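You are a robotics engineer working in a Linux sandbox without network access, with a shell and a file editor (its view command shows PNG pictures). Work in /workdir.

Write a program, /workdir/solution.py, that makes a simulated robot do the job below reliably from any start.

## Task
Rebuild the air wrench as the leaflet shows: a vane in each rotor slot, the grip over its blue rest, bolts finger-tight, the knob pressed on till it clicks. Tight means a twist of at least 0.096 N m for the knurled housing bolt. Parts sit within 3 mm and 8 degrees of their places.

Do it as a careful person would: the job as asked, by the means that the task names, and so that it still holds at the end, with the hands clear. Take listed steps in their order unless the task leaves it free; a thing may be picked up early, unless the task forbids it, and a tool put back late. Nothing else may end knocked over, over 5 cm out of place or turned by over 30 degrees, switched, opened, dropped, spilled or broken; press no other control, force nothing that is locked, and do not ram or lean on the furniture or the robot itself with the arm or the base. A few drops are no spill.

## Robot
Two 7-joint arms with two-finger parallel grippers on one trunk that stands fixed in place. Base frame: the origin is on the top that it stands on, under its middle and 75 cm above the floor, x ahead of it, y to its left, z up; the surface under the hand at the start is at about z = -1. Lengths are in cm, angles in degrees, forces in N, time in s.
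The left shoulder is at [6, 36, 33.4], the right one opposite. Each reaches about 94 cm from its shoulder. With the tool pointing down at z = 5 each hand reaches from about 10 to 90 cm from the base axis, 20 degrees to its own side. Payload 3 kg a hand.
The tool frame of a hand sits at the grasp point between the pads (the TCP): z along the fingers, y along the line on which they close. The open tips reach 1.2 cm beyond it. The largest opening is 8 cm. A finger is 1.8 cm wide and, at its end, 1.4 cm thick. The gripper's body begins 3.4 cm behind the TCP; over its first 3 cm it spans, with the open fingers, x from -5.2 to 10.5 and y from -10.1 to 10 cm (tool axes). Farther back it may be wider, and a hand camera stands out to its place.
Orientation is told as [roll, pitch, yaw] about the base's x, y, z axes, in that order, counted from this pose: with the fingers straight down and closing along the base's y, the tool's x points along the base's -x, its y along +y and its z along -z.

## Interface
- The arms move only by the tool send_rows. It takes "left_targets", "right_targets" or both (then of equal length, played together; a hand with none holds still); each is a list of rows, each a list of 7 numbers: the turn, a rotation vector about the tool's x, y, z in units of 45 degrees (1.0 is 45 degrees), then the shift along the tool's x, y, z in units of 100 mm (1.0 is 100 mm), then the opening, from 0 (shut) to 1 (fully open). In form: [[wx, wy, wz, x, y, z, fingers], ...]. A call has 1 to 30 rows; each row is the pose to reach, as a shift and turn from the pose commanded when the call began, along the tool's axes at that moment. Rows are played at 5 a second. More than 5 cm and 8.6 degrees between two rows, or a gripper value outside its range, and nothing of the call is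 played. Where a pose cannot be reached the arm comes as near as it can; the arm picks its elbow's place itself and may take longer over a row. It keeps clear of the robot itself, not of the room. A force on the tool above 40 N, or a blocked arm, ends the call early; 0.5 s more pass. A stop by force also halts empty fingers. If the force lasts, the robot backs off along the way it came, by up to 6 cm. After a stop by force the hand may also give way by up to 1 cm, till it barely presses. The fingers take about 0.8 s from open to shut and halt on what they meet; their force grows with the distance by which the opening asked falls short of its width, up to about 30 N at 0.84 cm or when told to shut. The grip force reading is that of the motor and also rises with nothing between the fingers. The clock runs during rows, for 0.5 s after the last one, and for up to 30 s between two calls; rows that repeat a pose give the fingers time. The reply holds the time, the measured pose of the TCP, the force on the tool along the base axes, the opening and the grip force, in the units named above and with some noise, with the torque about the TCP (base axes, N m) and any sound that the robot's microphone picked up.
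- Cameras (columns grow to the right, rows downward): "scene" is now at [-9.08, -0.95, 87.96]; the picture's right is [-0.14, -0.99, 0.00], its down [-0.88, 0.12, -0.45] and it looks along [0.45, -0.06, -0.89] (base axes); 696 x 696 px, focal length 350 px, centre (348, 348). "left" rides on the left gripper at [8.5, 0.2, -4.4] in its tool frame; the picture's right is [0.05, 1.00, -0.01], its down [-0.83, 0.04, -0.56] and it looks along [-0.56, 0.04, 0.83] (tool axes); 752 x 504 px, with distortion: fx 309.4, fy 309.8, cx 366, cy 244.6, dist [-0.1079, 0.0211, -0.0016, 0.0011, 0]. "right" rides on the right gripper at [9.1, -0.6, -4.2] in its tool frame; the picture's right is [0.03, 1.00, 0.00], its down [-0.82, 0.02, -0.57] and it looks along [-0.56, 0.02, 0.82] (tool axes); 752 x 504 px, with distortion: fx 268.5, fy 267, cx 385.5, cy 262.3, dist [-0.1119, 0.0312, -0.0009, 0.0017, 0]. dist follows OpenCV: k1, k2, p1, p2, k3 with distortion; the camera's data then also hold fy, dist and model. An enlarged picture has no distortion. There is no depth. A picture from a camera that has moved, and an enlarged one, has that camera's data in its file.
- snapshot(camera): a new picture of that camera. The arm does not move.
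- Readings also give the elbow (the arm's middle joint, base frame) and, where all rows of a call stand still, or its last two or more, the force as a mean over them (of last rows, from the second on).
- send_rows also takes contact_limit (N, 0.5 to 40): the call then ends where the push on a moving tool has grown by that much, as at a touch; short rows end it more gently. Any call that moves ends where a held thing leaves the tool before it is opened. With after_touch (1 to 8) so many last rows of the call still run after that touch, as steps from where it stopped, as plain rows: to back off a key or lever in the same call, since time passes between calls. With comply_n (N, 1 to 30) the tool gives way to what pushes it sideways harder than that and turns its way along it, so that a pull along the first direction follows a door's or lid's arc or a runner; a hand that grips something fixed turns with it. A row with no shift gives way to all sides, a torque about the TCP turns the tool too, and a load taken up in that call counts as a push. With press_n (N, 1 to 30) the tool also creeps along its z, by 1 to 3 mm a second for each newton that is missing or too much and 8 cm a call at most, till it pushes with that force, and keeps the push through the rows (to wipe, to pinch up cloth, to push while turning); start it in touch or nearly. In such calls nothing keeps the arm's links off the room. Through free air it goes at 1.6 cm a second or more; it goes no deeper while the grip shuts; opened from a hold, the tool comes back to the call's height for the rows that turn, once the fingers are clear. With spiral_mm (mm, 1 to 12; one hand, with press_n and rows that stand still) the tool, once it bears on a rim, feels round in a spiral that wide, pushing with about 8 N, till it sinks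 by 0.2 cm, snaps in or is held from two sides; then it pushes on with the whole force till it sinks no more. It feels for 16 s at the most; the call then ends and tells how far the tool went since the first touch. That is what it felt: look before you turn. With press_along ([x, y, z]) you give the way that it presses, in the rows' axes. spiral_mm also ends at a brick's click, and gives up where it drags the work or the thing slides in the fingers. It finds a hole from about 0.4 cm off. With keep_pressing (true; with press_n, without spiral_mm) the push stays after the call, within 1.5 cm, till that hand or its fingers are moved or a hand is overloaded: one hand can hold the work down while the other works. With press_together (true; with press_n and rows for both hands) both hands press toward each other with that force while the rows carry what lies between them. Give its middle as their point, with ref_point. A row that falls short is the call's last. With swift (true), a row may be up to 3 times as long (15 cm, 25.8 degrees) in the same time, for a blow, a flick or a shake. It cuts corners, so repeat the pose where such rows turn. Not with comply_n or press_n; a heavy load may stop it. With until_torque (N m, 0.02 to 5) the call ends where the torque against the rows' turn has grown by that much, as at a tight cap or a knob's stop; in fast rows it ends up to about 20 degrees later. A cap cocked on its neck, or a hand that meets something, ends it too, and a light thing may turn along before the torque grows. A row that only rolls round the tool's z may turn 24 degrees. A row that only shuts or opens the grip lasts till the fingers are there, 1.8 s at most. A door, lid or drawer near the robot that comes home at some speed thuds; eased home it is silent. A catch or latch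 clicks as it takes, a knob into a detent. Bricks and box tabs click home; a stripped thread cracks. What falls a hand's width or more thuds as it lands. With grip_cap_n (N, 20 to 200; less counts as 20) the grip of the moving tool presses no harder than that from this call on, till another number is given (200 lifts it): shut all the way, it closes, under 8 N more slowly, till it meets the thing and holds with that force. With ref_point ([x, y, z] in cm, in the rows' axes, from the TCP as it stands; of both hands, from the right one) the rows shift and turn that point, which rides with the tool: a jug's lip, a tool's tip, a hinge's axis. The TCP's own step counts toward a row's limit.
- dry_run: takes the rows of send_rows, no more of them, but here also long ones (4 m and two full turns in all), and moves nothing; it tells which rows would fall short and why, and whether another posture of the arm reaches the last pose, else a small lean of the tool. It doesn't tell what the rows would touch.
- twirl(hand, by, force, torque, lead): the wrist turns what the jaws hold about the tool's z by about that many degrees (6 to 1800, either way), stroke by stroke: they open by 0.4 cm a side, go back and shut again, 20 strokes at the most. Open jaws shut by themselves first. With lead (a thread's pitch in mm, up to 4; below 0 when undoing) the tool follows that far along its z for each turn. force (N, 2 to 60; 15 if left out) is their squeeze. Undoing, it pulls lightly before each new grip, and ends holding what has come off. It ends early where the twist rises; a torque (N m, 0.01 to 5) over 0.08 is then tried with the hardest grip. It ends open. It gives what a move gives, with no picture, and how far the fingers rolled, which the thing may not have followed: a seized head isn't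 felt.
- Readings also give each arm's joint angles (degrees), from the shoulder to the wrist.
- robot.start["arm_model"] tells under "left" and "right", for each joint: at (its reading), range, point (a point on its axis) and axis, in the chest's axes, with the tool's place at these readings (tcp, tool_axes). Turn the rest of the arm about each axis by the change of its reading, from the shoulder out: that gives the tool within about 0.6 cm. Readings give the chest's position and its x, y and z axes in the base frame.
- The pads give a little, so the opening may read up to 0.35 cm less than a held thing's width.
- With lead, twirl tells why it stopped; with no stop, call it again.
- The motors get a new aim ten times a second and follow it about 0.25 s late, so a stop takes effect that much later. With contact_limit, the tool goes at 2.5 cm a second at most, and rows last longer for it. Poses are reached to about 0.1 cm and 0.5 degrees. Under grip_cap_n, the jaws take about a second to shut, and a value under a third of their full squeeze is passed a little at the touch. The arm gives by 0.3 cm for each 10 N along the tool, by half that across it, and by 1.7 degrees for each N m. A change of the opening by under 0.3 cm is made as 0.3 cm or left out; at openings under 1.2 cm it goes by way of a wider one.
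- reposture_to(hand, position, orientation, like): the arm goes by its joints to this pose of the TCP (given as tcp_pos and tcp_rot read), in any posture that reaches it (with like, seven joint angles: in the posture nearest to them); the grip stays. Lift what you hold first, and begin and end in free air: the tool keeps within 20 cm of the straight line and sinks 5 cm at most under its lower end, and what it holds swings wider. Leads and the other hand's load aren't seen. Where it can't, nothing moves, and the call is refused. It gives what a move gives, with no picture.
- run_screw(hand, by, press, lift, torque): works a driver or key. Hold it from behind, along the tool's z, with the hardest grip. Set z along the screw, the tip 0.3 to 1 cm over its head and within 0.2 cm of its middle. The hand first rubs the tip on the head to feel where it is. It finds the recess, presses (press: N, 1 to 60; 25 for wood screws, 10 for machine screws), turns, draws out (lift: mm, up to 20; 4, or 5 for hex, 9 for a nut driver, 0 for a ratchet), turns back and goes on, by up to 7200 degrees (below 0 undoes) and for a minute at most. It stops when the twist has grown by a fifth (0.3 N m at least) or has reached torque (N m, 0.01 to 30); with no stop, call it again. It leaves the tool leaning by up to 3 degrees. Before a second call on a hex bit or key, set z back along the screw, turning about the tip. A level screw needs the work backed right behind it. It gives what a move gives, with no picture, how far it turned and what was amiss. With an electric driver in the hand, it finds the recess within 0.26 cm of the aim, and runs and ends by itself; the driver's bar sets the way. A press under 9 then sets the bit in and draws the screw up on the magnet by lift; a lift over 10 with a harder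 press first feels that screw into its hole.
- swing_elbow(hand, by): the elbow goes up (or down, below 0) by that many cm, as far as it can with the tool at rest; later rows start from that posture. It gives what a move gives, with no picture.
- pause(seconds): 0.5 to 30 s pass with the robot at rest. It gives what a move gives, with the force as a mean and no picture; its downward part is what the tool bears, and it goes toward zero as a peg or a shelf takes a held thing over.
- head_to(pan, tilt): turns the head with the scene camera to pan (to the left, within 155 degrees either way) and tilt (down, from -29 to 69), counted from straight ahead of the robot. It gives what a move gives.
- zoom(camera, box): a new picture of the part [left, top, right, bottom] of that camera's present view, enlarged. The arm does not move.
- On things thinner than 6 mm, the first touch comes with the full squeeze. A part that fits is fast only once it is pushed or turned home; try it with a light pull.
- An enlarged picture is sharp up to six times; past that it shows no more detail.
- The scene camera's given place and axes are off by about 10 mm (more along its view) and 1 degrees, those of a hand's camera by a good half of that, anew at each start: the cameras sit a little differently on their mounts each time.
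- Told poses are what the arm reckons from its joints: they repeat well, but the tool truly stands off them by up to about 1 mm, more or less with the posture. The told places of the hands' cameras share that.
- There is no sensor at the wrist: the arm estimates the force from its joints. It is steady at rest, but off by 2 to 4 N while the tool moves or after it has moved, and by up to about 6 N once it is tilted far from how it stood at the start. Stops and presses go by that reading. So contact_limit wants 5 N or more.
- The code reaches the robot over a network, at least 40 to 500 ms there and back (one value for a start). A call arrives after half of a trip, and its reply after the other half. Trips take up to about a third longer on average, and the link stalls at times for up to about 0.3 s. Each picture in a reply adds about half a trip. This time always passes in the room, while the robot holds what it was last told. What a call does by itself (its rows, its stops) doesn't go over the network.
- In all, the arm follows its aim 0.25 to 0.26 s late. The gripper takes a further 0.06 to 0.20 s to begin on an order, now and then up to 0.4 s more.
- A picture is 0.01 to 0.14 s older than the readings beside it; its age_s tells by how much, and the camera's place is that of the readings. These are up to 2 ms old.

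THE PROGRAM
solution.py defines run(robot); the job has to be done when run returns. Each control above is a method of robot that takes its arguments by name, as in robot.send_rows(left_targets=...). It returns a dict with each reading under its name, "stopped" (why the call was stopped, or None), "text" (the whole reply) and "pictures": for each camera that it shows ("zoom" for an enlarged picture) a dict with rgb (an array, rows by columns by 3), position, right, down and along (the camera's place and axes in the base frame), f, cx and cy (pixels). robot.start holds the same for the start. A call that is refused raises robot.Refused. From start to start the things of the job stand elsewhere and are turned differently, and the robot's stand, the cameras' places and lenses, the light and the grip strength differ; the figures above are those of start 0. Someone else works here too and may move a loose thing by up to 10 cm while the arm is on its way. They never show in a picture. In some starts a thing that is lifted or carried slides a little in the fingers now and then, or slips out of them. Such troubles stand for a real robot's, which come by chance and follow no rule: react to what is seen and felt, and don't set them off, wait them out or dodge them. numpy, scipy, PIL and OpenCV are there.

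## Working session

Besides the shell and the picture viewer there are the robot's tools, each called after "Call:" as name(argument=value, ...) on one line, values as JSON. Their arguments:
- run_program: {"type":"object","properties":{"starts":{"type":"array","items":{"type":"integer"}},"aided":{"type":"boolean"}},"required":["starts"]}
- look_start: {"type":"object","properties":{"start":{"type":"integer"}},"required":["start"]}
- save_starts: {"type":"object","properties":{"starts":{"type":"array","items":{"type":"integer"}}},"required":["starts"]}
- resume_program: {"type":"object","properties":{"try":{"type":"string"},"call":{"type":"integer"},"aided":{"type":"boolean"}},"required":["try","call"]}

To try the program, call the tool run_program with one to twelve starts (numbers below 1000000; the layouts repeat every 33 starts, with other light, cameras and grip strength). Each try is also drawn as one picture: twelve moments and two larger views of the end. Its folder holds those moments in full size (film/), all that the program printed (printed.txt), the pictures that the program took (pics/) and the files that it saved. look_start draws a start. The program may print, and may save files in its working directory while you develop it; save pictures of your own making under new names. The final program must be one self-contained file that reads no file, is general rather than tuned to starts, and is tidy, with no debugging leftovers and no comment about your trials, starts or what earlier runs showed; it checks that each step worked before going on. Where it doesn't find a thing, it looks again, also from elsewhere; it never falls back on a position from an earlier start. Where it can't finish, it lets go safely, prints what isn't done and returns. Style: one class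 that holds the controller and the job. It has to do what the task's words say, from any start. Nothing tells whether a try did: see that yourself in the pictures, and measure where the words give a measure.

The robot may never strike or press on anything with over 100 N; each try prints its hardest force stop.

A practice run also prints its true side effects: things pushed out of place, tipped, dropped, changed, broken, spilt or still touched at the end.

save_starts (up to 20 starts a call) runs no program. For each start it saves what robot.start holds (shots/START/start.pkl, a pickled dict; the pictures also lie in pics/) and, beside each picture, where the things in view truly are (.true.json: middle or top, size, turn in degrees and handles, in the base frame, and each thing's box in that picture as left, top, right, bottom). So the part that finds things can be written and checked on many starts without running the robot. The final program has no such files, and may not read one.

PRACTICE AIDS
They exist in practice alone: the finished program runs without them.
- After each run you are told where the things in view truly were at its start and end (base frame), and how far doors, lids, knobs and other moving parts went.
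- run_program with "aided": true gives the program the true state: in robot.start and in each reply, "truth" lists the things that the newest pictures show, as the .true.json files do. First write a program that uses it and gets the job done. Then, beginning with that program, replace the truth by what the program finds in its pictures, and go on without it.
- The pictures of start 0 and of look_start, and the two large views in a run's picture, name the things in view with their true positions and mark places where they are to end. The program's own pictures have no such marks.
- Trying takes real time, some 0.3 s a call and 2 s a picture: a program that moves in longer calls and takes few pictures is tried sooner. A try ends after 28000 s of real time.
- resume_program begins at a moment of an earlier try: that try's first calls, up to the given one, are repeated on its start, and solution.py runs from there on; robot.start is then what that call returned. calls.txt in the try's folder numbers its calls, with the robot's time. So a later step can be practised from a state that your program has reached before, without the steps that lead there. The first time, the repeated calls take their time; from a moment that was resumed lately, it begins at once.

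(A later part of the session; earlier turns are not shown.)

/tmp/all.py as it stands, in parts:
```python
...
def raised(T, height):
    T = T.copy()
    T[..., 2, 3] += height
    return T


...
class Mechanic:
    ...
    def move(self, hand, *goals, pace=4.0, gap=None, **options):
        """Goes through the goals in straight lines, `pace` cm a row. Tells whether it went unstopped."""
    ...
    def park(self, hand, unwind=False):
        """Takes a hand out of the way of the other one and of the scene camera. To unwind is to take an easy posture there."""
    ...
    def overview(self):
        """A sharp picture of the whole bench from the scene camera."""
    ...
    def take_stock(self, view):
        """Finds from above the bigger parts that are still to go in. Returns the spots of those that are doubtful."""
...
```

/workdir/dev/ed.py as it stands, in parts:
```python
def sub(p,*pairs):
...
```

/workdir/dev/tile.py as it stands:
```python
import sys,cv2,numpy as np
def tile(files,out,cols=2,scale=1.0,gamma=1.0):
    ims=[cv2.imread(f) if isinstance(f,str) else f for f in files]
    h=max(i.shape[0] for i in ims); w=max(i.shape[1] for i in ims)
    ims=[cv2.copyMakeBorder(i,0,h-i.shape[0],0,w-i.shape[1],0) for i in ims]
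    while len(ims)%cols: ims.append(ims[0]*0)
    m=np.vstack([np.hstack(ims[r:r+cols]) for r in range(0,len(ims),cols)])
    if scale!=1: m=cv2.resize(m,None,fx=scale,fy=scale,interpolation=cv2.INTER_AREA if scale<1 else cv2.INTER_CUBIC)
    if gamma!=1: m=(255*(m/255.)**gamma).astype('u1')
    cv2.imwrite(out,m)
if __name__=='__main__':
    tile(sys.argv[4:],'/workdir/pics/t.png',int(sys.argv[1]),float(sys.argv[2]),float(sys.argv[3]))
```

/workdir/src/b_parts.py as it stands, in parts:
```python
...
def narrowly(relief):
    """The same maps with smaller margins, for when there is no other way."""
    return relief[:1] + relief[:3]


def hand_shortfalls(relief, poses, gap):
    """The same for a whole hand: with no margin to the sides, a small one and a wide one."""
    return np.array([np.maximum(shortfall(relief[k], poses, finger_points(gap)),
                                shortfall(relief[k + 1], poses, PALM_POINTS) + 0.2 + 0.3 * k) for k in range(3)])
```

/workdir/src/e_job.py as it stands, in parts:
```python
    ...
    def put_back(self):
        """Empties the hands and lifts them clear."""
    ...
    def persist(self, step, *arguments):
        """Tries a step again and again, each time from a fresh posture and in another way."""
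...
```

```bash
cd /workdir; tail -c +25001 src/e_job.py; cat dev/hooks.py dev/build.py dev/an dev/lg
```

```text
 floor + 0.3)
        ends = points[[(points @ part.pose[:3, 2]).argmin(), (points @ part.pose[:3, 2]).argmax()]]
        strokes = [(way_out[map_cells(centre + shift)] + norm(shift) / 3 + norm(target - centre), shift, (*target[:2], floor + 0.3))
                   for shift in np.array([(*polar(length, a), 0) for length in (2.5, 4.5, 7) for a in yaw_of(self.nose.pose) + np.arange(0, 360, 22.5)])
                   for target in ([centre, *(0.3 * centre + 0.7 * ends)] if part.kind in THIN else [centre])]
        turns = np.array([pose(yaw=yaw_of(self.nose.pose) + a, pitch=tilt) @ pose(-np.clip(tilt / 20, -0.9, 0.9), 0, 1.2)
                          for a in range(0, 360, 15) for tilt in (0, -10, 10, -20, 20, 35, 45, 55)])
        for cost, shift, target in sorted(strokes, key=lambda stroke: stroke[0]):
            way = points + np.linspace(0 * shift, shift, 15)[:, None]
            blocked = (relief[0][map_cells(way)] > way[..., 2] + 0.3).mean(1)
            if cost > way_out[map_cells(centre)] + 4 or blocked.max() > blocked[0] + 0.05 or blocked[-1] > 0.05:
                continue
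            found = []
            for gap, aside in ((0, 0), (0, -0.9), (0, 0.9), (4, -2.7), (4, 2.7), (8, -4.7), (8, 4.7)):
                poses = pose(*target) @ turns @ pose(y=aside)
                for back in (1.1, 1.6, 2.2, 3.2, 4.5, 6):
                    start, end = pose(*-back * unit(shift)) @ poses, pose(*shift - (back - 0.3) * unit(shift)) @ poses
                    free = shortfall(crowded[0], start, finger_points(gap)) < 0.05
                    start, end, poses = start[free], end[free], poses[~free]
                    costs = self.awkwardness(start, crowded, gap, 0.05)[0]
                    for share in np.linspace(1, 0.15, 6):
                        open_ = np.isfinite(costs).any(0)
                        costs[:, open_] += self.awkwardness((start + share * (end - start))[open_], relief, gap, 0.05)[0]
                    found += [(costs[h, k], self.hands[h], gap, start[k], end[k], shift) for h, k in np.argwhere(np.isfinite(costs))]
            yield from (sweep[1:] for sweep in sorted(found, key=lambda sweep: sweep[0])[:9:3])

    def sweep_out(self, part):
        """Pushes a part that cannot be gripped to where there is more room. It then has to be found anew."""
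        for hand, gap, start, end, shift in self.sweeps(part):
            self.park(self.other(hand))
            if self.travel(hand, raised(start, 3), gap) and self.in_reach(hand, [start, end]):
                if self.move(hand, start, pace=0.5, contact_limit=TOUCH):
                    sunk = 0.4 - self.push(hand, raised(start, -0.5), 3, 0.1) if part.kind in THIN else 0
                    self.move(hand, raised(start, -sunk), raised(end, -sunk), pace=0.4, contact_limit=TOUCH)
                    part.pose = pose(*shift) @ part.pose
                self.move(hand, pose(*-0.2 * unit(shift), 0) @ raised(hand.aim, 1), raised(hand.aim, 6), pace=1)
                self.lose(part, 'has been pushed into the open')

    def make_room(self):
        """Moves away the parts that would be hard to get at once the wrench has grown."""
        stack, wrench = make_part(CYLINDER, raised(self.nose.pose, 2.2)), make_part(HOUSING, raised(self.nose.pose, 1))
        left = sorted(self.spare, key=lambda p: norm(middle(p) - middle(stack)))
        gone = []
        for number, kind in list(enumerate(ORDER))[len(self.placed):]:
            for part in [p for p in left if p.kind is kind and all(p is not g for g in gone)][:1]:
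                gone.append(part)
                if number > len(self.placed) and kind not in THIN and norm(middle(part) - middle(stack)) < 30:
                    relief = self.relief(gone, [wrench if kind in (COVER, KNOB) else stack])
                    if self.ease(part, relief) > 6:
                        self.set_aside(part)

    def fetch(self, kind):
        """Takes up a part of this kind, if need be after moving it or its neighbours."""
        self.look_for([kind], all_over=True)
        path = self.way_in(kind)
        for _ in range(4):
            parts = sorted((p for p in self.spare if p.kind is kind), key=lambda p: norm(middle(p) - path[0][:3, 3]))
            for part in parts:
                way = self.pick_up(part, path)
                if way:
                    return way
            near = sorted((p for p in self.spare if p.buried < self.bench), key=lambda p: norm(middle(p) - middle(parts[0])))
            near = [p for p in near if norm(middle(p) - middle(parts[0])) < 20]
            helpful = [p for p in near if self.can_be_taken(parts[0], [p])] or near * self.can_be_taken(parts[0], near)
            if not any(self.set_aside(p) for p in helpful):
                self.sweep_out(parts[0])
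                if not any(self.set_aside(p) for p in near):
                    break
        raise LookupError(f'there is no way to take the {kind.name}')

    # ------------------------------------------------------------ the job

    def drive_home(self, hand, part):
        """Presses a part at its seat as far as it needs it. Tells whether it sits."""
        kind = part.kind
        press_fit = kind in (PIN, KNOB) or not self.placed
        for force in (26, 32, 36) if press_fit else (0, 14, 24, 32):
            if force:
                self.press(hand, part, self.way_in(kind)[-1], force)
            if self.measure_seated(hand, part, self.way_in(kind)[-1]) and (self.clicked or kind is not KNOB):
                self.spare = [p for p in self.spare if p is not part]
                self.placed.append(part)
                return True
        return False

    def second_look(self, part):
        """Looks again, from another side, at a part that was last known at its seat. Tells whether it sits."""
        seat = self.way_in(part.kind)[-1]
        hand = min(self.hands, key=lambda hand: norm(hand.shoulder - seat[:3, 3]))
        self.watch(self.other(hand))
        yaws = wrist_state(hand, seat)[2] + self.parking + np.array([0, -40, 40, -80])
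        self.go_to_first(hand, [self.viewpoint(hand, apply(seat, (0, 0, part.kind.height)), yaw, 56, 17) for yaw in yaws])
        self.measure_seated(hand, part, seat)
        if part.kind in self.missing():
            self.spare.append(part)
        return lean_of(part.pose) < 12 and self.drive_home(hand, part)

    def install(self, kind):
        part, self.at_seat = self.at_seat, None
        if part and self.second_look(part):
            return
        if kind is HOUSING:
            self.square_up()
        way = self.fetch(kind)
        hand, part, self.clicked = way.hand, way.hand.load.part, False
        self.insert(way)
        if not self.drive_home(hand, part):
            raise LookupError(f'the {kind.name} does not sit right')
        self.at_seat = None

    def tighten(self, bolt):
        """Runs a bolt down, with the fingers above the cover's hub. Then it turns it on with a deep grip until it bears the twist."""
        head, cover_top = apply(bolt.pose, (0, 0, 8.9)), self.nose.pose[2, 3] + 7.2
        x, y, _ = head - self.nose.pose[:3, 3]
        pinches = [(hand, pose(*head[:2], cover_top + 1.45, np.degrees(np.arctan2(y, x)) + a)) for hand in self.hands for a in (0, 180)]
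        hand, deep = min(pinches, key=lambda pinch: 4 * strain(*pinch) + (pinch[0].post is not None))
        self.watch(self.other(hand))

        def go_to(H):
            if not self.travel(hand, raised(H, 3), gap=2.4) or not self.move(hand, H, pace=0.5, contact_limit=TOUCH):
                raise LookupError('the fingers did not get to the bolt')
            self.steady(hand, H, head)

        for _ in range(5):
            go_to(raised(deep, 1.2))
            self.reading = self.robot.twirl(hand=hand.name, by=1100, force=15, lead=BOLT_LEAD)
            hand.aim, hand.gap = self.measured(hand), 2.4
            if self.reading['stopped']:
                break
        go_to(deep)
        stops = 0
        for _ in range(8):
            self.move(hand, deep @ pose(yaw=25))
            self.move(hand, hand.aim, gap=0)
            self.send(hand, [deep @ pose(yaw=a) for a in range(23, -26, -2)], until_torque=BOLT_TWIST)
            stops = stops + 1 if 'torque' in (self.reading['stopped'] or '') else 0
            self.move(hand, hand.aim, gap=2.4)
            if stops == 2:
                break
        self.move(hand, raised(deep, 3), raised(deep, 6), pace=1.5)
        if not self.measure_seated(hand, bolt, pose(*head[:2], cover_top - 8)) or stops < 2:
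            raise LookupError('a bolt is not tight')
        self.tight.append(bolt)

    def put_back(self):
        """Empties the hands and lifts them clear."""
        for hand in self.hands:
            hand.aim = self.measured(hand)
            if hand.load:
                H, taken = hand.load.home @ inv(hand.load.pose), hand.load.taken
                self.set_down(hand, taken if abs(H - taken)[2].max() < 0.2 else H)
            elif hand.post is None:
                self.move(hand, raised(hand.aim, 5), pace=1)

    def start_afresh(self):
        self.put_back()
        for hand in sorted(self.hands, key=lambda hand: hand.post is None):
            self.park(hand, unwind=True)
        if self.holders:
            self.take_stock(self.overview())

    def persist(self, step, *arguments):
        """Tries a step again and again, each time from a fresh posture and in another way."""
        self.tried_ways, troubles = [], []
        for self.parking in PARKING:
            try:
                if troubles:
                    self.start_afresh()
                return step(*arguments)
            except (LookupError, self.robot.Refused) as trouble:
                troubles.append(trouble)
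        raise RuntimeError(troubles[-1])

    def work(self):
        if self.nose is None:
            self.persist(self.get_to_know_the_bench)
        for kind in ORDER[len(self.placed):]:
            if not self.placed or kind is HOUSING:
                self.persist(self.make_room)
            for bolt in self.placed[-3:] if kind is KNOB else []:
                self.persist(self.tighten, bolt)
            self.persist(self.install, kind)
        for hand in self.hands:
            self.park(hand)

    def give_up(self, trouble):
        steps = [f'fit the {kind.name}' for kind in ORDER[len(self.placed):]] + ['tighten a bolt'] * (3 - len(self.tight))
        print(f'Stopped: {trouble}. Not done: {", ".join(steps) or "park the arms"}.')
        self.holders = []
        try:
            self.persist(self.start_afresh)
        except RuntimeError as second_trouble:
            print(f'The arms are not parked: {second_trouble}.')


def run(robot):
    mechanic = Mechanic(robot)
    try:
        mechanic.work()
    except RuntimeError as trouble:
        mechanic.give_up(trouble)


# ================= development hooks
import pickle as _pk, time as _time, traceback as _tb, base64 as _b64, zlib as _zl
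_LOG = []; _ST = Record(n=0, m=None, t0=_time.time(), truth={}, depth=0)
def log(*a):
    m = _ST.m
    with open('log.txt', 'a') as f: f.write(f"[{_ST.n} {m.reading.get('clock', 0) if m else 0:.0f}s] " + ' '.join(str(x) for x in a) + '\n')
def fm(T, n=2):
    return '(' + ','.join(f'{x:.{n}f}' for x in T[:3, 3]) + f'|y{yaw_of(T):.1f} l{lean_of(T):.1f})'
def fd(T):
    return '(' + ','.join(f'{x:.2f}' for x in T[:3, 3]) + '|' + ','.join(f'{x:.1f}' for x in turn_of(T)) + ')'
class _Robot:
    def __init__(s, r): s.r = r; s.start = r.start; s.Refused = r.Refused
    def __getattr__(s, name):
        def call(**k):
            try: out = getattr(s.r, name)(**k)
            except s.r.Refused as e: log('REFUSED', name, e); raise
            _ST.n += 1
            opts = {a: b for a, b in k.items() if 'targets' not in a}
            h = k.get('hand') or ('left' if 'left_targets' in k else 'right')
            if name == 'dry_run':
                if 'every row is in' not in out['text']: log('  dry', h, out['text'][:200].replace('\n', ' '))
            elif name != 'zoom':
                extra = {a: b for a, b in out.items() if not a.startswith(('left_', 'right_', 'chest', 'head', 'text', 'pictures', 'clock', 'truth', 'stopped')) and 'joints allow' not in a and 'times' not in a and 'stops so' not in a}
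                if out['stopped'] or extra or name not in ('send_rows', 'pause', 'head_to') or set(opts) - {'contact_limit', 'pan', 'tilt', 'seconds'}:
                    log('  ', name, h, opts, out.get(h + '_tcp_pos'), 'F', out.get(h + '_ft_force'), 'gap', out.get(h + '_finger_gap'), str(out['stopped'])[:110], str(extra)[:400] if extra else '')
            for t in out.get('truth') or []: _ST.truth[t['name'], tuple(t['centre'])] = t
            return out
        return call
def _draw(view, parts, hiders=()):
    im = (255 * (view.rgb[..., ::-1] / 255.) ** .75).astype('u1').copy()
    for k, part in enumerate(parts):
        P, _ = seen_edges(part.kind.shape, part.pose, eye_of(view)[:3, 3], [h for h in hiders if h is not part]); P = P[P[:, 2] > part.buried]
        for p in project(view, P):
            if abs(p).max() < 1e4: cv2.circle(im, tuple(int(c) for c in np.round(p * 16)), 14, (0, 255, 0) if k == len(parts) - 1 else (255, 0, 255), -1, cv2.LINE_AA, 4)
    return im
def _save(name, views, parts, hiders=()):
    cv2.imwrite(f'o{_ST.n:04d}_{name.replace(" ", "")}.jpg', np.hstack([cv2.copyMakeBorder(_draw(v, parts, hiders), 0, max(len(w.rgb) for w in views) - len(v.rgb), 0, 0, 0) for v in views]), [cv2.IMWRITE_JPEG_QUALITY, 88])
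def _pp(p): return dict(kind=p.kind.name, pose=p.pose, buried=p.buried, rest={k: v for k, v in vars(p).items() if k not in ('kind', 'pose', 'buried')})
def _vv(v): return dict(png=cv2.imencode('.png', v.rgb)[1], f=v.f, centre=v.centre, told=v.told.pose, mount=v.mount.pose)
def _wrap(owner, name, before=None, after=None):
    g = globals()
    old = getattr(owner, name, None) if owner else g.get(name)
    if old is None: return
    def new(*a, **k):
        b = before(*a, **k) if before else None
        r = old(*a, **k)
        if after: after(r, b, *a, **k)
        return r
    setattr(owner, name, new) if owner else g.__setitem__(name, new)
def _stray_after(r, b, views, masks, kind, bench, lik):
    log('find_stray', kind.name, ' '.join(f'{fm(p.pose, 1)}{p.score:.2f}' for p in r), f'{_time.process_time() - b:.0f}s'); _save('stray', views, r)
    _pk.dump(([_vv(v) for v in views], [np.packbits(m) for m in masks], [kind.name], bench, _state(_ST.m, False)), open(f'g{_ST.n:04d}.pkl', 'wb'))
_wrap(None, 'find_stray', before=lambda *a: _time.process_time(), after=_stray_after)
def _parts_after(r, b, views, masks, wanted, bench, fallen=None):
    fallen = fallen and _pp(fallen)
    log('find_parts', len(wanted), fallen and fallen['kind'], ' '.join(f'{p.kind.name[:3]}{fm(p.pose, 1)}{p.score:.2f}' for p in r)); _save('find', views, r)
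    _pk.dump(([_vv(v) for v in views], [np.packbits(m) for m in masks], [k.name for k in wanted], bench, fallen), open(f'f{_ST.n:04d}.pkl', 'wb'))
_wrap(None, 'find_parts', after=_parts_after)
_wrap(Mechanic, 'calibrate', after=lambda r, b, s, h: log('calibrated', h.name, fd(h.mount.pose), 'nose', fm(s.nose.pose, 3), round(s.nose.support, 2)))
_wrap(Mechanic, '__init__', after=lambda r, b, s, robot: setattr(_ST, 'm', s))
def _dump(m): _pk.dump(_state(m), open(f's{len(m.placed):02d}_{m.reading["clock"]:.1f}.pkl', 'wb'))
_wrap(Mechanic, 'install', before=lambda s, k: (log('=====', k.name, len(s.placed), 'wall', round(_time.time() - _ST.t0)), _dump(s)))
_wrap(Mechanic, 'plan', after=lambda w, b, s, p, g: log('plan', p.kind.name, fm(p.pose), *((w.hand.name, f'cost {w.cost:.1f} w{w.grip.width} pick', fm(w.pick, 1), 'put', fm(w.put, 1), f'lift {w.lift:.2f}') if w else ['NONE'])))
_wrap(Mechanic, 'photo', after=lambda v, b, s, h, p: setattr(_ST, 'views', [*getattr(_ST, 'views', []), v][-2:]))
_wrap(Mechanic, 'look_closely', before=lambda s, h, p: p.pose, after=lambda r, b, s, h, p: (log('close', r, fm(p.pose), 'chg', fd(inv(b) @ p.pose), f'sup {p.support:.2f}'), _save('close' + p.kind.name, _ST.views, [p]), _pk.dump(([_vv(v) for v in _ST.views], _pp(p), b), open(f'c{_ST.n:04d}.pkl', 'wb'))))
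def _work_after(r, b, s, h, p):
    _ST.work = r; _ST.shift = [round(norm((inv(t) @ v.told.pose)[:3, 3]), 2) for v, t in zip(r[0], _ST.tolds[-2:])]
    _pk.dump(dict(views=[dict(_vv(v), raw=t) for v, t in zip(r[0], _ST.tolds[-2:])], hiders=[_pp(x) for x in r[1]], H=r[2]), open(f'w{_ST.n:04d}.pkl', 'wb'))
_ST.tolds = []
_wrap(Mechanic, 'enlarged', after=lambda v, *a: _ST.tolds.append(v.told.pose))
_wrap(Mechanic, 'look_at_work', after=_work_after)
_wrap(Mechanic, 'measure_load', before=lambda s, h, **k: h.load.pose, after=lambda r, b, s, h, **k: (log('show' if k else 'load', 'ok' if r else 'SLID', fd(inv(b) @ h.load.pose), f'sup {h.load.part.support:.2f}'), _save('load' + h.load.part.kind.name, _ST.work[0], [*s.landmarks(), h.load.part], _ST.work[1])))
_wrap(Mechanic, 'measure_seated', after=lambda r, b, s, h, p, seat: (log('SEATED' if r else 'NOT SEATED', p.kind.name, fd(inv(seat) @ p.pose), 'in nose', fm(inv(s.nose.pose) @ p.pose), f'sup {p.support:.2f}'), _save('seat' + p.kind.name, _ST.work[0], [*s.landmarks(), p], _ST.work[1])))
_wrap(Mechanic, 'let_go', before=lambda s, h, *a: log('let go at', fm(inv(s.nose.pose) @ s.measured(h) @ h.load.pose), 'F', s.reading[h.name + '_ft_force']))
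_ST.trace = []
_wrap(Mechanic, 'send', after=lambda r, b, s, h, poses, **k: _ST.trace.append((h.aim, s.measured(h), s.reading[h.name + '_ft_force'])))
def _push_after(r, b, s, h, goal, force, *a, **k):
    off = h.load.pose if h.load else pose(z=-1.2)
    log(f'  push {force}N left {r:.2f}:', ' '.join('%.2f/%.0f' % ((inv(s.nose.pose) @ m @ off)[2, 3], (m[2, 3] - a[2, 3]) / GIVE) for k, (a, m, f) in enumerate(_ST.trace) if k in (0, len(_ST.trace) - 1) or m[2, 3] - a[2, 3] > 2.5 * GIVE), 'xy', (inv(s.nose.pose) @ s.measured(h) @ off)[:2, 3].round(2), 'F', np.round(max((f for a, m, f in _ST.trace), key=norm, default=0)))
_wrap(Mechanic, 'push', before=lambda *a, **k: _ST.trace.clear(), after=_push_after)
def _noisy(name):
    old = getattr(Mechanic, name)
    def new(*a):
        try: return old(*a)
        except LookupError as e: log('TROUBLE', repr(e), *([] if type(e) is LookupError else [_tb.format_exc()])); raise
    setattr(Mechanic, name, new)
for _n in ('install', 'make_room', 'tighten', 'get_to_know_the_bench', 'start_afresh'): _noisy(_n)
_wrap(Mechanic, 'tighten', before=lambda s, b: (log('===== tighten wall', round(_time.time() - _ST.t0)), _dump(s)))
_wrap(Mechanic, 'make_room', before=lambda s: (log('===== make room'), _dump(s)))
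_wrap(Mechanic, 'set_aside', before=lambda s, p: log('ASIDE', p.kind.name))
_wrap(None, 'fit', after=lambda r, b, views, parts, *a: setattr(_ST, 'fitted', parts))
_wrap(Mechanic, 'still_there', after=lambda r, b, s, h, p: (log('still', r, fd(inv(p.pose) @ _ST.fitted[0].pose), f'sup {_ST.fitted[0].support:.2f}'), _save('still' + p.kind.name, _ST.views[-1:], _ST.fitted)))
_wrap(Mechanic, 'square_up', after=lambda r, b, s: log('squared', *[p.kind.name[:3] + fm(inv(s.nose.pose) @ p.pose) for p in s.placed if p.kind in KEYED]))
_wrap(Mechanic, 'scan_spot', before=lambda s, spot, kinds: log('NOTE scan', np.round(spot), [k.name for k in s.missing() if k in kinds]))
_wrap(Mechanic, 'second_look', before=lambda s, p: log('NOTE second look'))
#MORE
def _state(m, full=True):
    if getattr(_ST, 'first', None) is None and m.first_view: _ST.first = dict(_vv(m.first_view), png=cv2.imencode('.jpg', m.first_view.rgb, [cv2.IMWRITE_JPEG_QUALITY, 80])[1])
    return dict(first=getattr(_ST, 'first', None) if full else None, lost=[_pp(p) for p in m.lost], bench=m.bench, leaflet=m.leaflet, wood=m.wood.astype('f2'), nose=_pp(m.nose), spare=[_pp(p) for p in m.spare], placed=[_pp(p) for p in m.placed], n=_ST.n, furniture=[_pp(p) for p in m.holders],
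                cams=[{k: ({a: (b.shape if a == 'rgb' else b) for a, b in v.items()} if k == 'lens' else v) for k, v in vars(h).items()} for h in (*m.hands, m.head)])
def _restore(robot, blob):
    d = _pk.loads(_zl.decompress(_b64.b64decode(blob))); m = Mechanic.__new__(Mechanic); m.robot = robot; _ST.m = m
    K = {k.name: k for k in (*ORDER, NOSE, RACK, BLOCK)}
    mk = lambda p: Record(kind=K[p['kind']], pose=p['pose'], buried=p['buried'], **p['rest'])
    m.bench, m.leaflet, m.wood, m.nose = d['bench'], d['leaflet'], d['wood'].astype(float), mk(d['nose'])
    m.spare, m.placed = [mk(p) for p in d['spare']], [mk(p) for p in d['placed']]
    m.clicked = False; m.parking = 20; m.at_seat = None; v = d.get('first'); m.first_view = v and make_view(cv2.imdecode(v['png'], 1), v['f'], v['centre'], v['told'], Record(pose=v['mount'])); m.lost, m.tight, m.tried_ways, m.tried_posts = [], [], [], []; m.refuted = []; m.lost = [mk(p) for p in d.get('lost', [])]
    m.holders = [mk(p) for p in d.get('furniture', [])]
    if not m.holders:
        m.holders = [make_part(k, m.nose.pose @ pose(x, y, -NOSE_HEIGHT)) for k, x, y in ((RACK, -7, -11.95), (BLOCK, 22, -11))]
        x, y, _ = apply(inv(m.nose.pose), m.wood).T; m.wood = m.wood[(y > -7) | (y < -16)]
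    cams = [Record(**c) for c in d['cams']]
    for c in cams: c.lens['rgb'] = np.zeros(c.lens['rgb'], 'u1')
    m.hands, m.head = cams[:2], cams[2]; _ST.n = d['n']; m.reading = {}; m.reading = robot.pause(seconds=0.5)
    return m
"""build.py [test file|-] [state pkl] ; build.py final"""
import sys,glob,zlib,base64
s=''.join(open(f).read() for f in sorted(glob.glob('/workdir/src/*_*.py')))
if sys.argv[1:2]!=['final']:
    s+=open('/workdir/dev/hooks.py').read()
    blob=base64.b64encode(zlib.compress(open(sys.argv[2],'rb').read())) if len(sys.argv)>2 else None
    s+=f'_BLOB={blob!r}\n'+(open(sys.argv[1]).read() if sys.argv[1:] and sys.argv[1]!='-' else 'def _test(m): m.work()\n')
    s+='''
def run(robot):
    robot = _Robot(robot)
    try: _test(_restore(robot, _BLOB) if _BLOB else Mechanic(robot))
    except Exception: log(_tb.format_exc()); print('EXC')
    log('END wall', round(_time.time() - _ST.t0), 'cpu', round(_time.process_time()))
'''
compile(s,'s','exec'); open('/workdir/solution.py','w').write(s); print(len(s.splitlines()),'lines')
#!/usr/bin/env python3
"""an RUNPREFIX [width] [max lines]: anomalies only"""
import sys,glob,re
W=int(sys.argv[2]) if len(sys.argv)>2 else 130; N=int(sys.argv[3]) if len(sys.argv)>3 else 14
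for d in sorted(glob.glob(f'/workdir/runs/{sys.argv[1]}*'),key=lambda d:int(d.split('start')[-1])):
    step=''; L=open(d+'/log.txt').read().splitlines(); out={}
    for i,l in enumerate(L):
        if '=====' in l: w=l.split('=====')[1].split('wall')[0].split(); step=w[0][:4]+(w[-1] if w[-1].isdigit() else ''); continue
        if re.search('  dry |too hard|torque grew|show SLID|reposture|^ +raise|^LookupError|NOT SEATED housing|END',l): continue
        m=re.search(r'push (\d+)N left (\S+):',l)
        if re.search('TROUBLE|SLID|NOT SEATED|stopped in|ASIDE|REFUSED|NONE|Error|thud|out of reach|Stopped|NOTE',l) or m and int(m[1])<12 and float(m[2])>0.25 and step[:4] not in ('hous','make'):
            l=re.sub(r'\s+',' ',l)
            for a,b in (('send_rows ',''),(r'stopped in row \d+ \(\w+ hand\): ',''),(r'the force on the tool passed its limit at (\d+).*',r'FORCE \1'),('the force on the tool changed.*','TOUCH'),(r'LookupError',''),(r"None \{'\w+ hand out of reach.*?\(row \d+:",'REACH'),(r' \{[^{}]*\} \[',' ['),(r' in nose \(.*?\)',''),(r'F \[.*?\] gap \S+','')): l=re.sub(a,b,l)
            out.setdefault(step+re.sub(r'[-\d.,]+','',l)[:28],[]).append(f'{step:6} '+l[:W])
    print('##',d.split('/')[-1],step,L[-1])
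    for v in list(out.values())[:N]: print(v[0],f'x{len(v)}' if len(v)>1 else '')
#!/bin/bash
# lg run [width] : condensed log
grep -v "  dry \|calibrated\|^  File\|^    \|Traceback" /workdir/runs/$1/log.txt | cut -c1-${2:-230}
```

```bash
cd /workdir/dev; cat > e8.py <<'EOF'
from ed import sub
sub('e', "            clash = hand_shortfalls(relief, grasp, g.opening)[0]\n", "            clash = hand_shortfalls(narrowly(relief), grasp, g.opening)[0]\n",
"""    def put_back(self):
        \"\"\"Empties the hands and lifts them clear.\"\"\"
""", """    def withdraw(self):
        \"\"\"Empties the hands, lifts them clear and parks them in an easy posture.\"\"\"
""",
"""                self.move(hand, raised(hand.aim, 5), pace=1)

    def start_afresh(self):
        self.put_back()
        for hand in sorted(self.hands, key=lambda hand: hand.post is None):
            self.park(hand, unwind=True)
        if self.holders:
            self.take_stock(self.overview())
""", """                self.move(hand, raised(hand.aim, 5), pace=1)
        for hand in sorted(self.hands, key=lambda hand: hand.post is None):
            self.park(hand, unwind=True)
""",
"""                if troubles:
                    self.start_afresh()
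""", """                if troubles:
                    self.withdraw()
                if troubles and self.holders:
                    self.take_stock(self.overview())
""",
"""        self.holders = []
        try:
            self.persist(self.start_afresh)
""", """        try:
            self.persist(self.withdraw)
""")
sub('h', "'start_afresh'", "'withdraw'")
EOF
python3 e8.py; cat ed.py; cat lib.py; for r in 032_start15 032_start9 032_start1; do echo $r; ls ../runs/$r/s*.pkl | xargs -n1 basename | tr '\n' ' '; grep "=====" ../runs/$r/log.txt | tr '\n' ' '; echo; done; free -m; nproc
```

```text
def sub(p,*pairs):
    p='/workdir/'+{'a':'src/a_geometry.py','b':'src/b_parts.py','c':'src/c_vision.py','d':'src/d_robot.py','e':'src/e_job.py','h':'dev/hooks.py'}[p]
    s=open(p).read()
    for a,b in zip(pairs[::2],pairs[1::2]):
        if isinstance(a,tuple):
            assert s.count(a[0])==1,(a,s.count(a[0])); i=s.index(a[0]); j=s.index(a[1],i) if a[1] else len(s); s=s[:i]+b+s[j:]
        else:
            assert s.count(a)==1,(a,s.count(a)); s=s.replace(a,b)
    open(p,'w').write(s)
import glob,pickle,json,time,sys
_src=''.join(open(f).read() for f in sorted(glob.glob('/workdir/src/[a-y]_*.py'))); open('/tmp/all.py','w').write(_src); exec(compile(_src,'/tmp/all.py','exec'))
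from tile import tile
def load(name,mount=None):
    d=pickle.load(open(name+'.pkl','rb')); p=d['pic']; rgb=cv2.imread(name+'.png')[...,::-1].copy()
    return make_view(rgb,p['f'],(p['cx']-.5,p['cy']-.5),camera_pose(p),mount or Record(pose=np.eye(4)))
def truth(i):
    out=[]
    for f in sorted(glob.glob(f'/workdir/shots/{i}/pics/*.true.json')):
        d=json.load(open(f))
        for t in (d if isinstance(d,list) else d.get('things',d)):
            if not any(t['centre']==o['centre'] for o in out): out.append(t)
    return out
def survey(i):
    v=stitch([load(f'/workdir/runs/007_start{i}/t{j}{k}') for j in range(2) for k in range(4)])
    h,w=v.rgb.shape[:2]; v.grey=np.median(v.rgb[h//4:h*3//4,w//4:w*3//4].reshape(-1,3),0); return v
def draw(view,parts,hiders=(),im=None,col=(0,255,0),label=False):
    if im is None: im=(255*(view.rgb[...,::-1]/255.)**.75).astype('u1').copy()
    for part in parts:
        P,_=seen_edges(part.kind.shape,part.pose,eye_of(view)[:3,3],[h for h in hiders if h is not part]); P=P[P[:,2]>part.buried]
        for p in project(view,P):
            if abs(p).max()<1e4: cv2.circle(im,tuple(int(c) for c in np.round(p*16)),12,col,-1,cv2.LINE_AA,4)
        if label: cv2.putText(im,f'{part.kind.name[:3]}{part.score:.2f}',tuple(int(c) for c in project(view,part.pose[:3,3])),0,.5,(0,255,255),1,cv2.LINE_AA)
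    return im
def zooms(run): return sorted(glob.glob(f'/workdir/runs/{run}/pics/*_zoom.png'),key=lambda f:int(f.split('/')[-1].split('_')[0]))
def pic(f,mount=None):
    p=json.load(open(f[:-4]+'.json')); rgb=cv2.imread(f)[...,::-1].copy()
    return make_view(rgb,p['f'],(p['cx']-.5,p['cy']-.5),camera_pose(p),mount or Record(pose=np.eye(4)))
def unv(d): return make_view(cv2.imdecode(d['png'],1),d['f'],d['centre'],d['told'],Record(pose=d['mount']))
KINDS={k.name:k for k in (*ORDER,NOSE,FINGER,PALM,RACK,BLOCK)}
def fm(T, n=2): return '(' + ','.join(f'{x:.{n}f}' for x in T[:3, 3]) + f'|y{yaw_of(T):.1f} l{lean_of(T):.1f})'
def fd(T): return '(' + ','.join(f'{x:.2f}' for x in T[:3, 3]) + '|' + ','.join(f'{x:.1f}' for x in turn_of(T)) + ')'
def unp(p): return Record(kind=KINDS[p['kind']],pose=p['pose'],buried=p['buried'],**p['rest'])
def work(f,raw=False):
    d=pickle.load(open(f,'rb')); vs=[unv(v) for v in d['views']]; hs=[unp(p) for p in d['hiders']]
    if raw:
        for v,w in zip(vs,d['views']): v.told.pose=w['raw']
    return vs,hs,d['H']
def found(f):
    vs,ms,wanted,bench,fallen=pickle.load(open(f,'rb')); vs=[unv(v) for v in vs]
    return vs,[np.unpackbits(m)[:v.rgb[...,0].size].reshape(v.rgb.shape[:2])>0 for m,v in zip(ms,vs)],[KINDS[k] for k in wanted],bench,fallen

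def shrink(v,P,n=55):
    k=min(1,n*apply(inv(eye_of(v)),P)[2]/v.f); w=make_view(cv2.resize(v.rgb,None,fx=k,fy=k,interpolation=cv2.INTER_AREA),v.f*k,(v.centre+.5)*k-.5,v.told.pose,v.mount); return w
def mech(f):
    d=f if isinstance(f,dict) else pickle.load(open(sorted(glob.glob(f))[0],'rb')); m=Mechanic.__new__(Mechanic)
    m.bench, m.leaflet, m.wood, m.nose = d['bench'], d['leaflet'], d['wood'].astype(float), unp(d['nose'])
    m.spare, m.placed = [unp(p) for p in d['spare']], [unp(p) for p in d['placed']]
    m.holders=[unp(p) for p in d.get('furniture',[])]; m.refuted=[]; m.tried_posts=[]; m.tried_ways=[]; m.lost=[unp(p) for p in d.get('lost',[])]
    if not m.holders:
        m.holders = [make_part(k, m.nose.pose @ pose(x, y, -NOSE_HEIGHT)) for k, x, y in ((RACK, -7, -11.95), (BLOCK, 22, -11))]
        x, y, _ = apply(inv(m.nose.pose), m.wood).T; m.wood = m.wood[(y > -7) | (y < -16)]
    cams = [Record(**c) for c in d['cams']]; m.hands, m.head = cams[:2], cams[2]; return m
def opts(m,part,goal,n=4,relief=None):
    t=time.time(); o=m.options(part,goal,relief or m.relief([part])); print(part.kind.name,len(o),'options %.1fs'%(time.time()-t))
    for w in o[:n]: print('  ',w.hand.name, f'cost {w.cost:.1f} w{w.grip.width} pick', fm(w.pick, 1), 'put', fm(w.put, 1), f'lift {w.lift:.2f}')
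    return o
def mapim(m,part=None,H=None,gap=4):
    r=m.relief([part])[0]; im=cv2.applyColorMap(np.clip((r-m.bench)*16,0,255).astype('u1'),cv2.COLORMAP_JET)
    if part is not None: im[map_cells(apply(part.pose,part.kind.shape.edges[:,:3]))]=255
    if H is not None: im[map_cells(apply(H,np.vstack([PALM_POINTS[PALM_POINTS[:,2]<11],finger_points(gap)])))]=(255,0,255)
    return im[::-1,::-1][90:600,180:1020]

def stray(m,vs,kind):
    """runs scan_spot on stored views; returns the best candidate whatever its score"""
    g=globals(); old=g['find_stray']; out=[]
    def fs(*a): r=old(*a); out.extend(r); return []
    g['find_stray']=fs; m.two_views=lambda *a:vs; m.missing=lambda:[kind]
    try: m.scan_spot((0,0),[kind])
    finally: g['find_stray']=old
    return out
032_start15
s00_180.8.pkl s01_1117.4.pkl s01_302.1.pkl s01_347.2.pkl s01_403.1.pkl s01_631.5.pkl s01_696.7.pkl s01_819.5.pkl [92 181s] ===== make room [92 181s] ===== bearing 0 wall 300 [152 302s] ===== pin 1 wall 569 [189 347s] ===== pin 1 wall 640 [216 403s] ===== pin 1 wall 717 [347 632s] ===== pin 1 wall 1011 [381 697s] ===== pin 1 wall 1104 [442 820s] ===== pin 1 wall 1285 [625 1117s] ===== pin 1 wall 1657 
032_start9
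s00_139.8.pkl s01_242.3.pkl s02_333.8.pkl s03_429.8.pkl s04_539.6.pkl s05_626.2.pkl s05_684.9.pkl s05_795.9.pkl s06_922.0.pkl s07_1012.8.pkl s08_1084.6.pkl s09_1168.7.pkl s10_1238.3.pkl s10_1271.8.pkl s10_1303.6.pkl s10_1339.3.pkl s10_1385.9.pkl s10_1432.2.pkl s10_1473.7.pkl [83 140s] ===== make room [83 140s] ===== bearing 0 wall 252 [148 242s] ===== pin 1 wall 528 [207 334s] ===== front plate 2 wall 643 [265 430s] ===== rotor 3 wall 767 [330 540s] ===== cylinder 4 wall 906 [386 626s] ===== vane 5 wall 1043 [425 685s] ===== vane 5 wall 1115 [476 796s] ===== vane 5 wall 1247 [539 922s] ===== vane 6 wall 1411 [593 1013s] ===== vane 7 wall 1555 [638 1085s] ===== vane 8 wall 1697 [684 1169s] ===== vane 9 wall 1857 [730 1238s] ===== vane 10 wall 1986 [749 1272s] ===== vane 10 wall 2033 [765 1304s] ===== vane 10 wall 2076 [781 1339s] ===== vane 10 wall 2133 [797 1386s] ===== vane 10 wall 2185 [815 1432s] ===== vane 10 wall 2246 [831 1474s] ===== vane 10 wall 2296 
032_start1
s00_231.3.pkl s00_293.2.pkl s01_438.5.pkl s02_525.8.pkl s03_642.6.pkl s04_746.3.pkl s05_845.7.pkl s06_925.0.pkl s07_1003.5.pkl s08_1079.8.pkl s09_1178.0.pkl s10_1260.5.pkl s10_1355.1.pkl s10_1410.9.pkl [121 231s] ===== make room [155 293s] ===== make room [155 293s] ===== bearing 0 wall 544 [216 438s] ===== pin 1 wall 704 [270 526s] ===== front plate 2 wall 818 [338 643s] ===== rotor 3 wall 971 [399 746s] ===== cylinder 4 wall 1104 [458 846s] ===== vane 5 wall 1272 [507 925s] ===== vane 6 wall 1406 [554 1004s] ===== vane 7 wall 1532 [599 1080s] ===== vane 8 wall 1641 [649 1178s] ===== vane 9 wall 1816 [702 1260s] ===== vane 10 wall 1951 [758 1355s] ===== vane 10 wall 2055 [784 1411s] ===== vane 10 wall 2122 
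               total        used        free      shared  buff/cache   available
Mem:            3984         334        3477          13         410        3650
Swap:              0           0           0
2
```

```bash
cd /workdir/dev; python3 build.py -
```

```text
2104 lines
```

Call:
run_program(starts=[15,1])

```text
start 15: the program ran to its end; ended at 1786 s after 1040 calls; force stops 0; side effects: none; picture: runs/034_start15/film.png
truly, at the start (base frame, cm): motor bearing middle [26.3, 18.1, -0.5], turned -1.0 degrees; brass front plate middle [30.8, 26.1, -0.5], turned -51.0 degrees; slotted rotor middle [33.5, -22.2, 1.1], turned -111.0 degrees; dark motor cylinder middle [45.3, 4.0, 1.3], turned -100.0 degrees; silver rear plate middle [6.9, 12.4, -0.1], turned -28.0 degrees; motor bearing middle [23.6, 30.4, -0.5], turned 135.0 degrees; teal wrench housing middle [39.3, -20.8, 2.4], turned -75.0 degrees; black back cover middle [45.6, -16.2, 0.4], turned -112.0 degrees; knurled housing bolt middle [26.2, -23.2, 4.0], turned -86.0 degrees; knurled housing bolt middle [26.5, -27.2, 4.0], turned -86.0 degrees; knurled housing bolt middle [26.8, -31.1, 4.0], turned -86.0 degrees; red power knob middle [46.4, 15.5, -0.1], turned 133.0 degrees; leaflet middle [63.1, 9.1, 13.0], turned -84.0 degrees
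truly, at the end (base frame, cm): slotted rotor middle [35.3, 1.2, 7.6], turned 37.0 degrees; dark motor cylinder middle [35.3, 1.1, 7.9], turned -86.0 degrees; rotor vane middle [33.5, 5.3, 0.1], turned -29.0 degrees; silver rear plate middle [6.9, 12.4, -0.1], turned -28.0 degrees; motor bearing middle [23.6, 30.4, -0.5], turned 135.0 degrees; teal wrench housing middle [42.3, -21.2, 2.4], turned -76.0 degrees; black back cover middle [45.6, -16.2, 0.4], turned -112.0 degrees; knurled housing bolt middle [26.2, -23.2, 4.0], turned -86.0 degrees; knurled housing bolt middle [26.5, -27.2, 4.0], turned -86.0 degrees; knurled housing bolt middle [26.8, -31.1, 4.0], turned -86.0 degrees; red power knob middle [45.9, 42.1, -0.1], turned 113.0 degrees
EXC

start 1: the program ran to its end; ended at 1429 s after 809 calls; force stops 2, the hardest at 47 N; side effects: the hand isn't clear of wrench rotor; picture: runs/034_start1/film.png
truly, at the start (base frame, cm): motor bearing middle [30.3, -10.4, -0.3], turned -54.0 degrees; brass front plate middle [41.6, 20.3, -0.3], turned 170.0 degrees; slotted rotor middle [7.1, -15.0, 3.3], turned -62.0 degrees; dark motor cylinder middle [30.5, 41.0, 1.5], turned 57.0 degrees; silver rear plate middle [45.8, 26.2, 0.1], turned -166.0 degrees; motor bearing middle [14.5, -2.1, -0.3], turned 107.0 degrees; teal wrench housing middle [35.7, -25.5, 2.6], turned -93.0 degrees; black back cover middle [19.4, -42.7, 0.6], turned 41.0 degrees; knurled housing bolt middle [24.2, -26.4, 4.2], turned -97.0 degrees; knurled housing bolt middle [23.7, -30.3, 4.2], turned -97.0 degrees; knurled housing bolt middle [23.3, -34.3, 4.2], turned -97.0 degrees; red power knob middle [44.2, -6.4, 0.1], turned -109.0 degrees; leaflet middle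 [62.2, -0.4, 13.6], turned -100.0 degrees
truly, at the end (base frame, cm): motor bearing middle [37.8, -4.3, 4.7], turned -140.0 degrees; brass front plate middle [37.9, -4.3, 5.5], turned -97.0 degrees; slotted rotor middle [32.1, -23.9, 1.3], turned -7.0 degrees; dark motor cylinder middle [30.5, 41.0, 1.5], turned 57.0 degrees; silver rear plate middle [45.8, 26.2, 0.1], turned -166.0 degrees; motor bearing middle [14.5, -2.1, -0.3], turned 107.0 degrees; teal wrench housing middle [46.2, -40.3, 2.1], turned -78.0 degrees; black back cover middle [19.4, -42.7, 0.6], turned 41.0 degrees; knurled housing bolt middle [24.2, -26.4, 4.2], turned -97.0 degrees; knurled housing bolt middle [23.7, -30.3, 4.2], turned -97.0 degrees; knurled housing bolt middle [23.3, -34.3, 4.2], turned -97.0 degrees; red power knob middle [44.2, -6.4, 0.1], turned -109.0 degrees; leaflet middle [62.2, -0.4, 13.6], turned -100.0 degrees
EXC
```

```bash
cd /workdir/dev; ./an 034 150 30; tail -8 ../runs/034_start15/log.txt | cut -c1-200;  tail -8 ../runs/034_start1/log.txt | cut -c1-200
```

```text
## 034_start1 roto3 [809 1429s] END wall 1458 cpu 485
       [99 170s] NOTE scan [ 21. -37. 3.] ['cover', 'knob'] 
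       [113 200s] NOTE scan [44. -6. 0.] ['cover', 'knob'] x2
       [122 270s] NOTE scan [21 42] ['cover'] 
make   [129 304s] ASIDE knob 
make   [138 332s] TROUBLE ('the knob is not where it was') 
roto3  [360 602s] left [27.41, -10.46, 10.9]  the held thing left the tool; the commanded pose is now the measured one  
roto3  [363 608s] TROUBLE ('the rotor is not in the fingers') x2
roto3  [381 624s] plan rotor (8.69,-19.30,1.32|y150.3 l90.3) NONE x10
roto3  [381 624s] ASIDE rotor x10
roto3  [403 672s] right [41.57, -43.27, 7.43]  FORCE 47 x2
roto3  [403 675s] TROUBLE ('the rotor could not be set down') 
roto3  [405 675s] right [26.9, -19.85, 7.39]  the held thing left the tool; the commanded pose is now the measured one  
roto3  [442 740s] right [32.41, -22.17, 2.68]  TOUCH x10
roto3  [442 742s] TROUBLE ('the fingers did not get round the rotor') x11
roto3  RuntimeError: the fingers did not get round the rotor 
## 034_start15 vane10 [1040 1784s] END wall 3065 cpu 1537
make   [92 183s] ASIDE rotor 
vane8  [623 857s] left [30.91, 3.87, 15.85]  the held thing left the tool; the commanded pose is now the measured one {'heard': 'thud'} 
vane8  [626 862s] TROUBLE ('the vane is not in the fingers') 
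vane8  [665 920s] NOTE scan [34. 6. -1.] ['vane'] 
vane8  [675 940s] plan vane (32.45,3.32,0.04|y141.9 l90.3) NONE 
vane9  [735 1040s] plan vane (32.45,3.32,0.04|y141.9 l90.3) NONE 
vane10 [789 1114s] plan vane (32.45,3.32,0.04|y141.9 l90.3) NONE x195
vane10 [789 1114s] ASIDE vane x15
vane10 [789 1114s] ASIDE knob 
vane10 [823 1191s] push 4N left 0.55: -3.40/-1 -6.12/3 -6.12/7 -6.13/-0 xy [-40.04 13.74] F [-4. -3. 9.] 
vane10 [826 1195s] TROUBLE ('there is no way to take the vane') x14
vane10 RuntimeError: there is no way to take the vane 
  File "solution.py", line 1961, in work
    self.persist(self.install, kind)
    ~~~~~~~~~~~~^^^^^^^^^^^^^^^^^^^^
  File "solution.py", line 1951, in persist
    raise RuntimeError(troubles[-1])
RuntimeError: there is no way to take the vane

[1040 1784s] END wall 3065 cpu 1537
  File "solution.py", line 1961, in work
    self.persist(self.install, kind)
    ~~~~~~~~~~~~^^^^^^^^^^^^^^^^^^^^
  File "solution.py", line 1951, in persist
    raise RuntimeError(troubles[-1])
RuntimeError: the fingers did not get round the rotor

[809 1429s] END wall 1458 cpu 485
```

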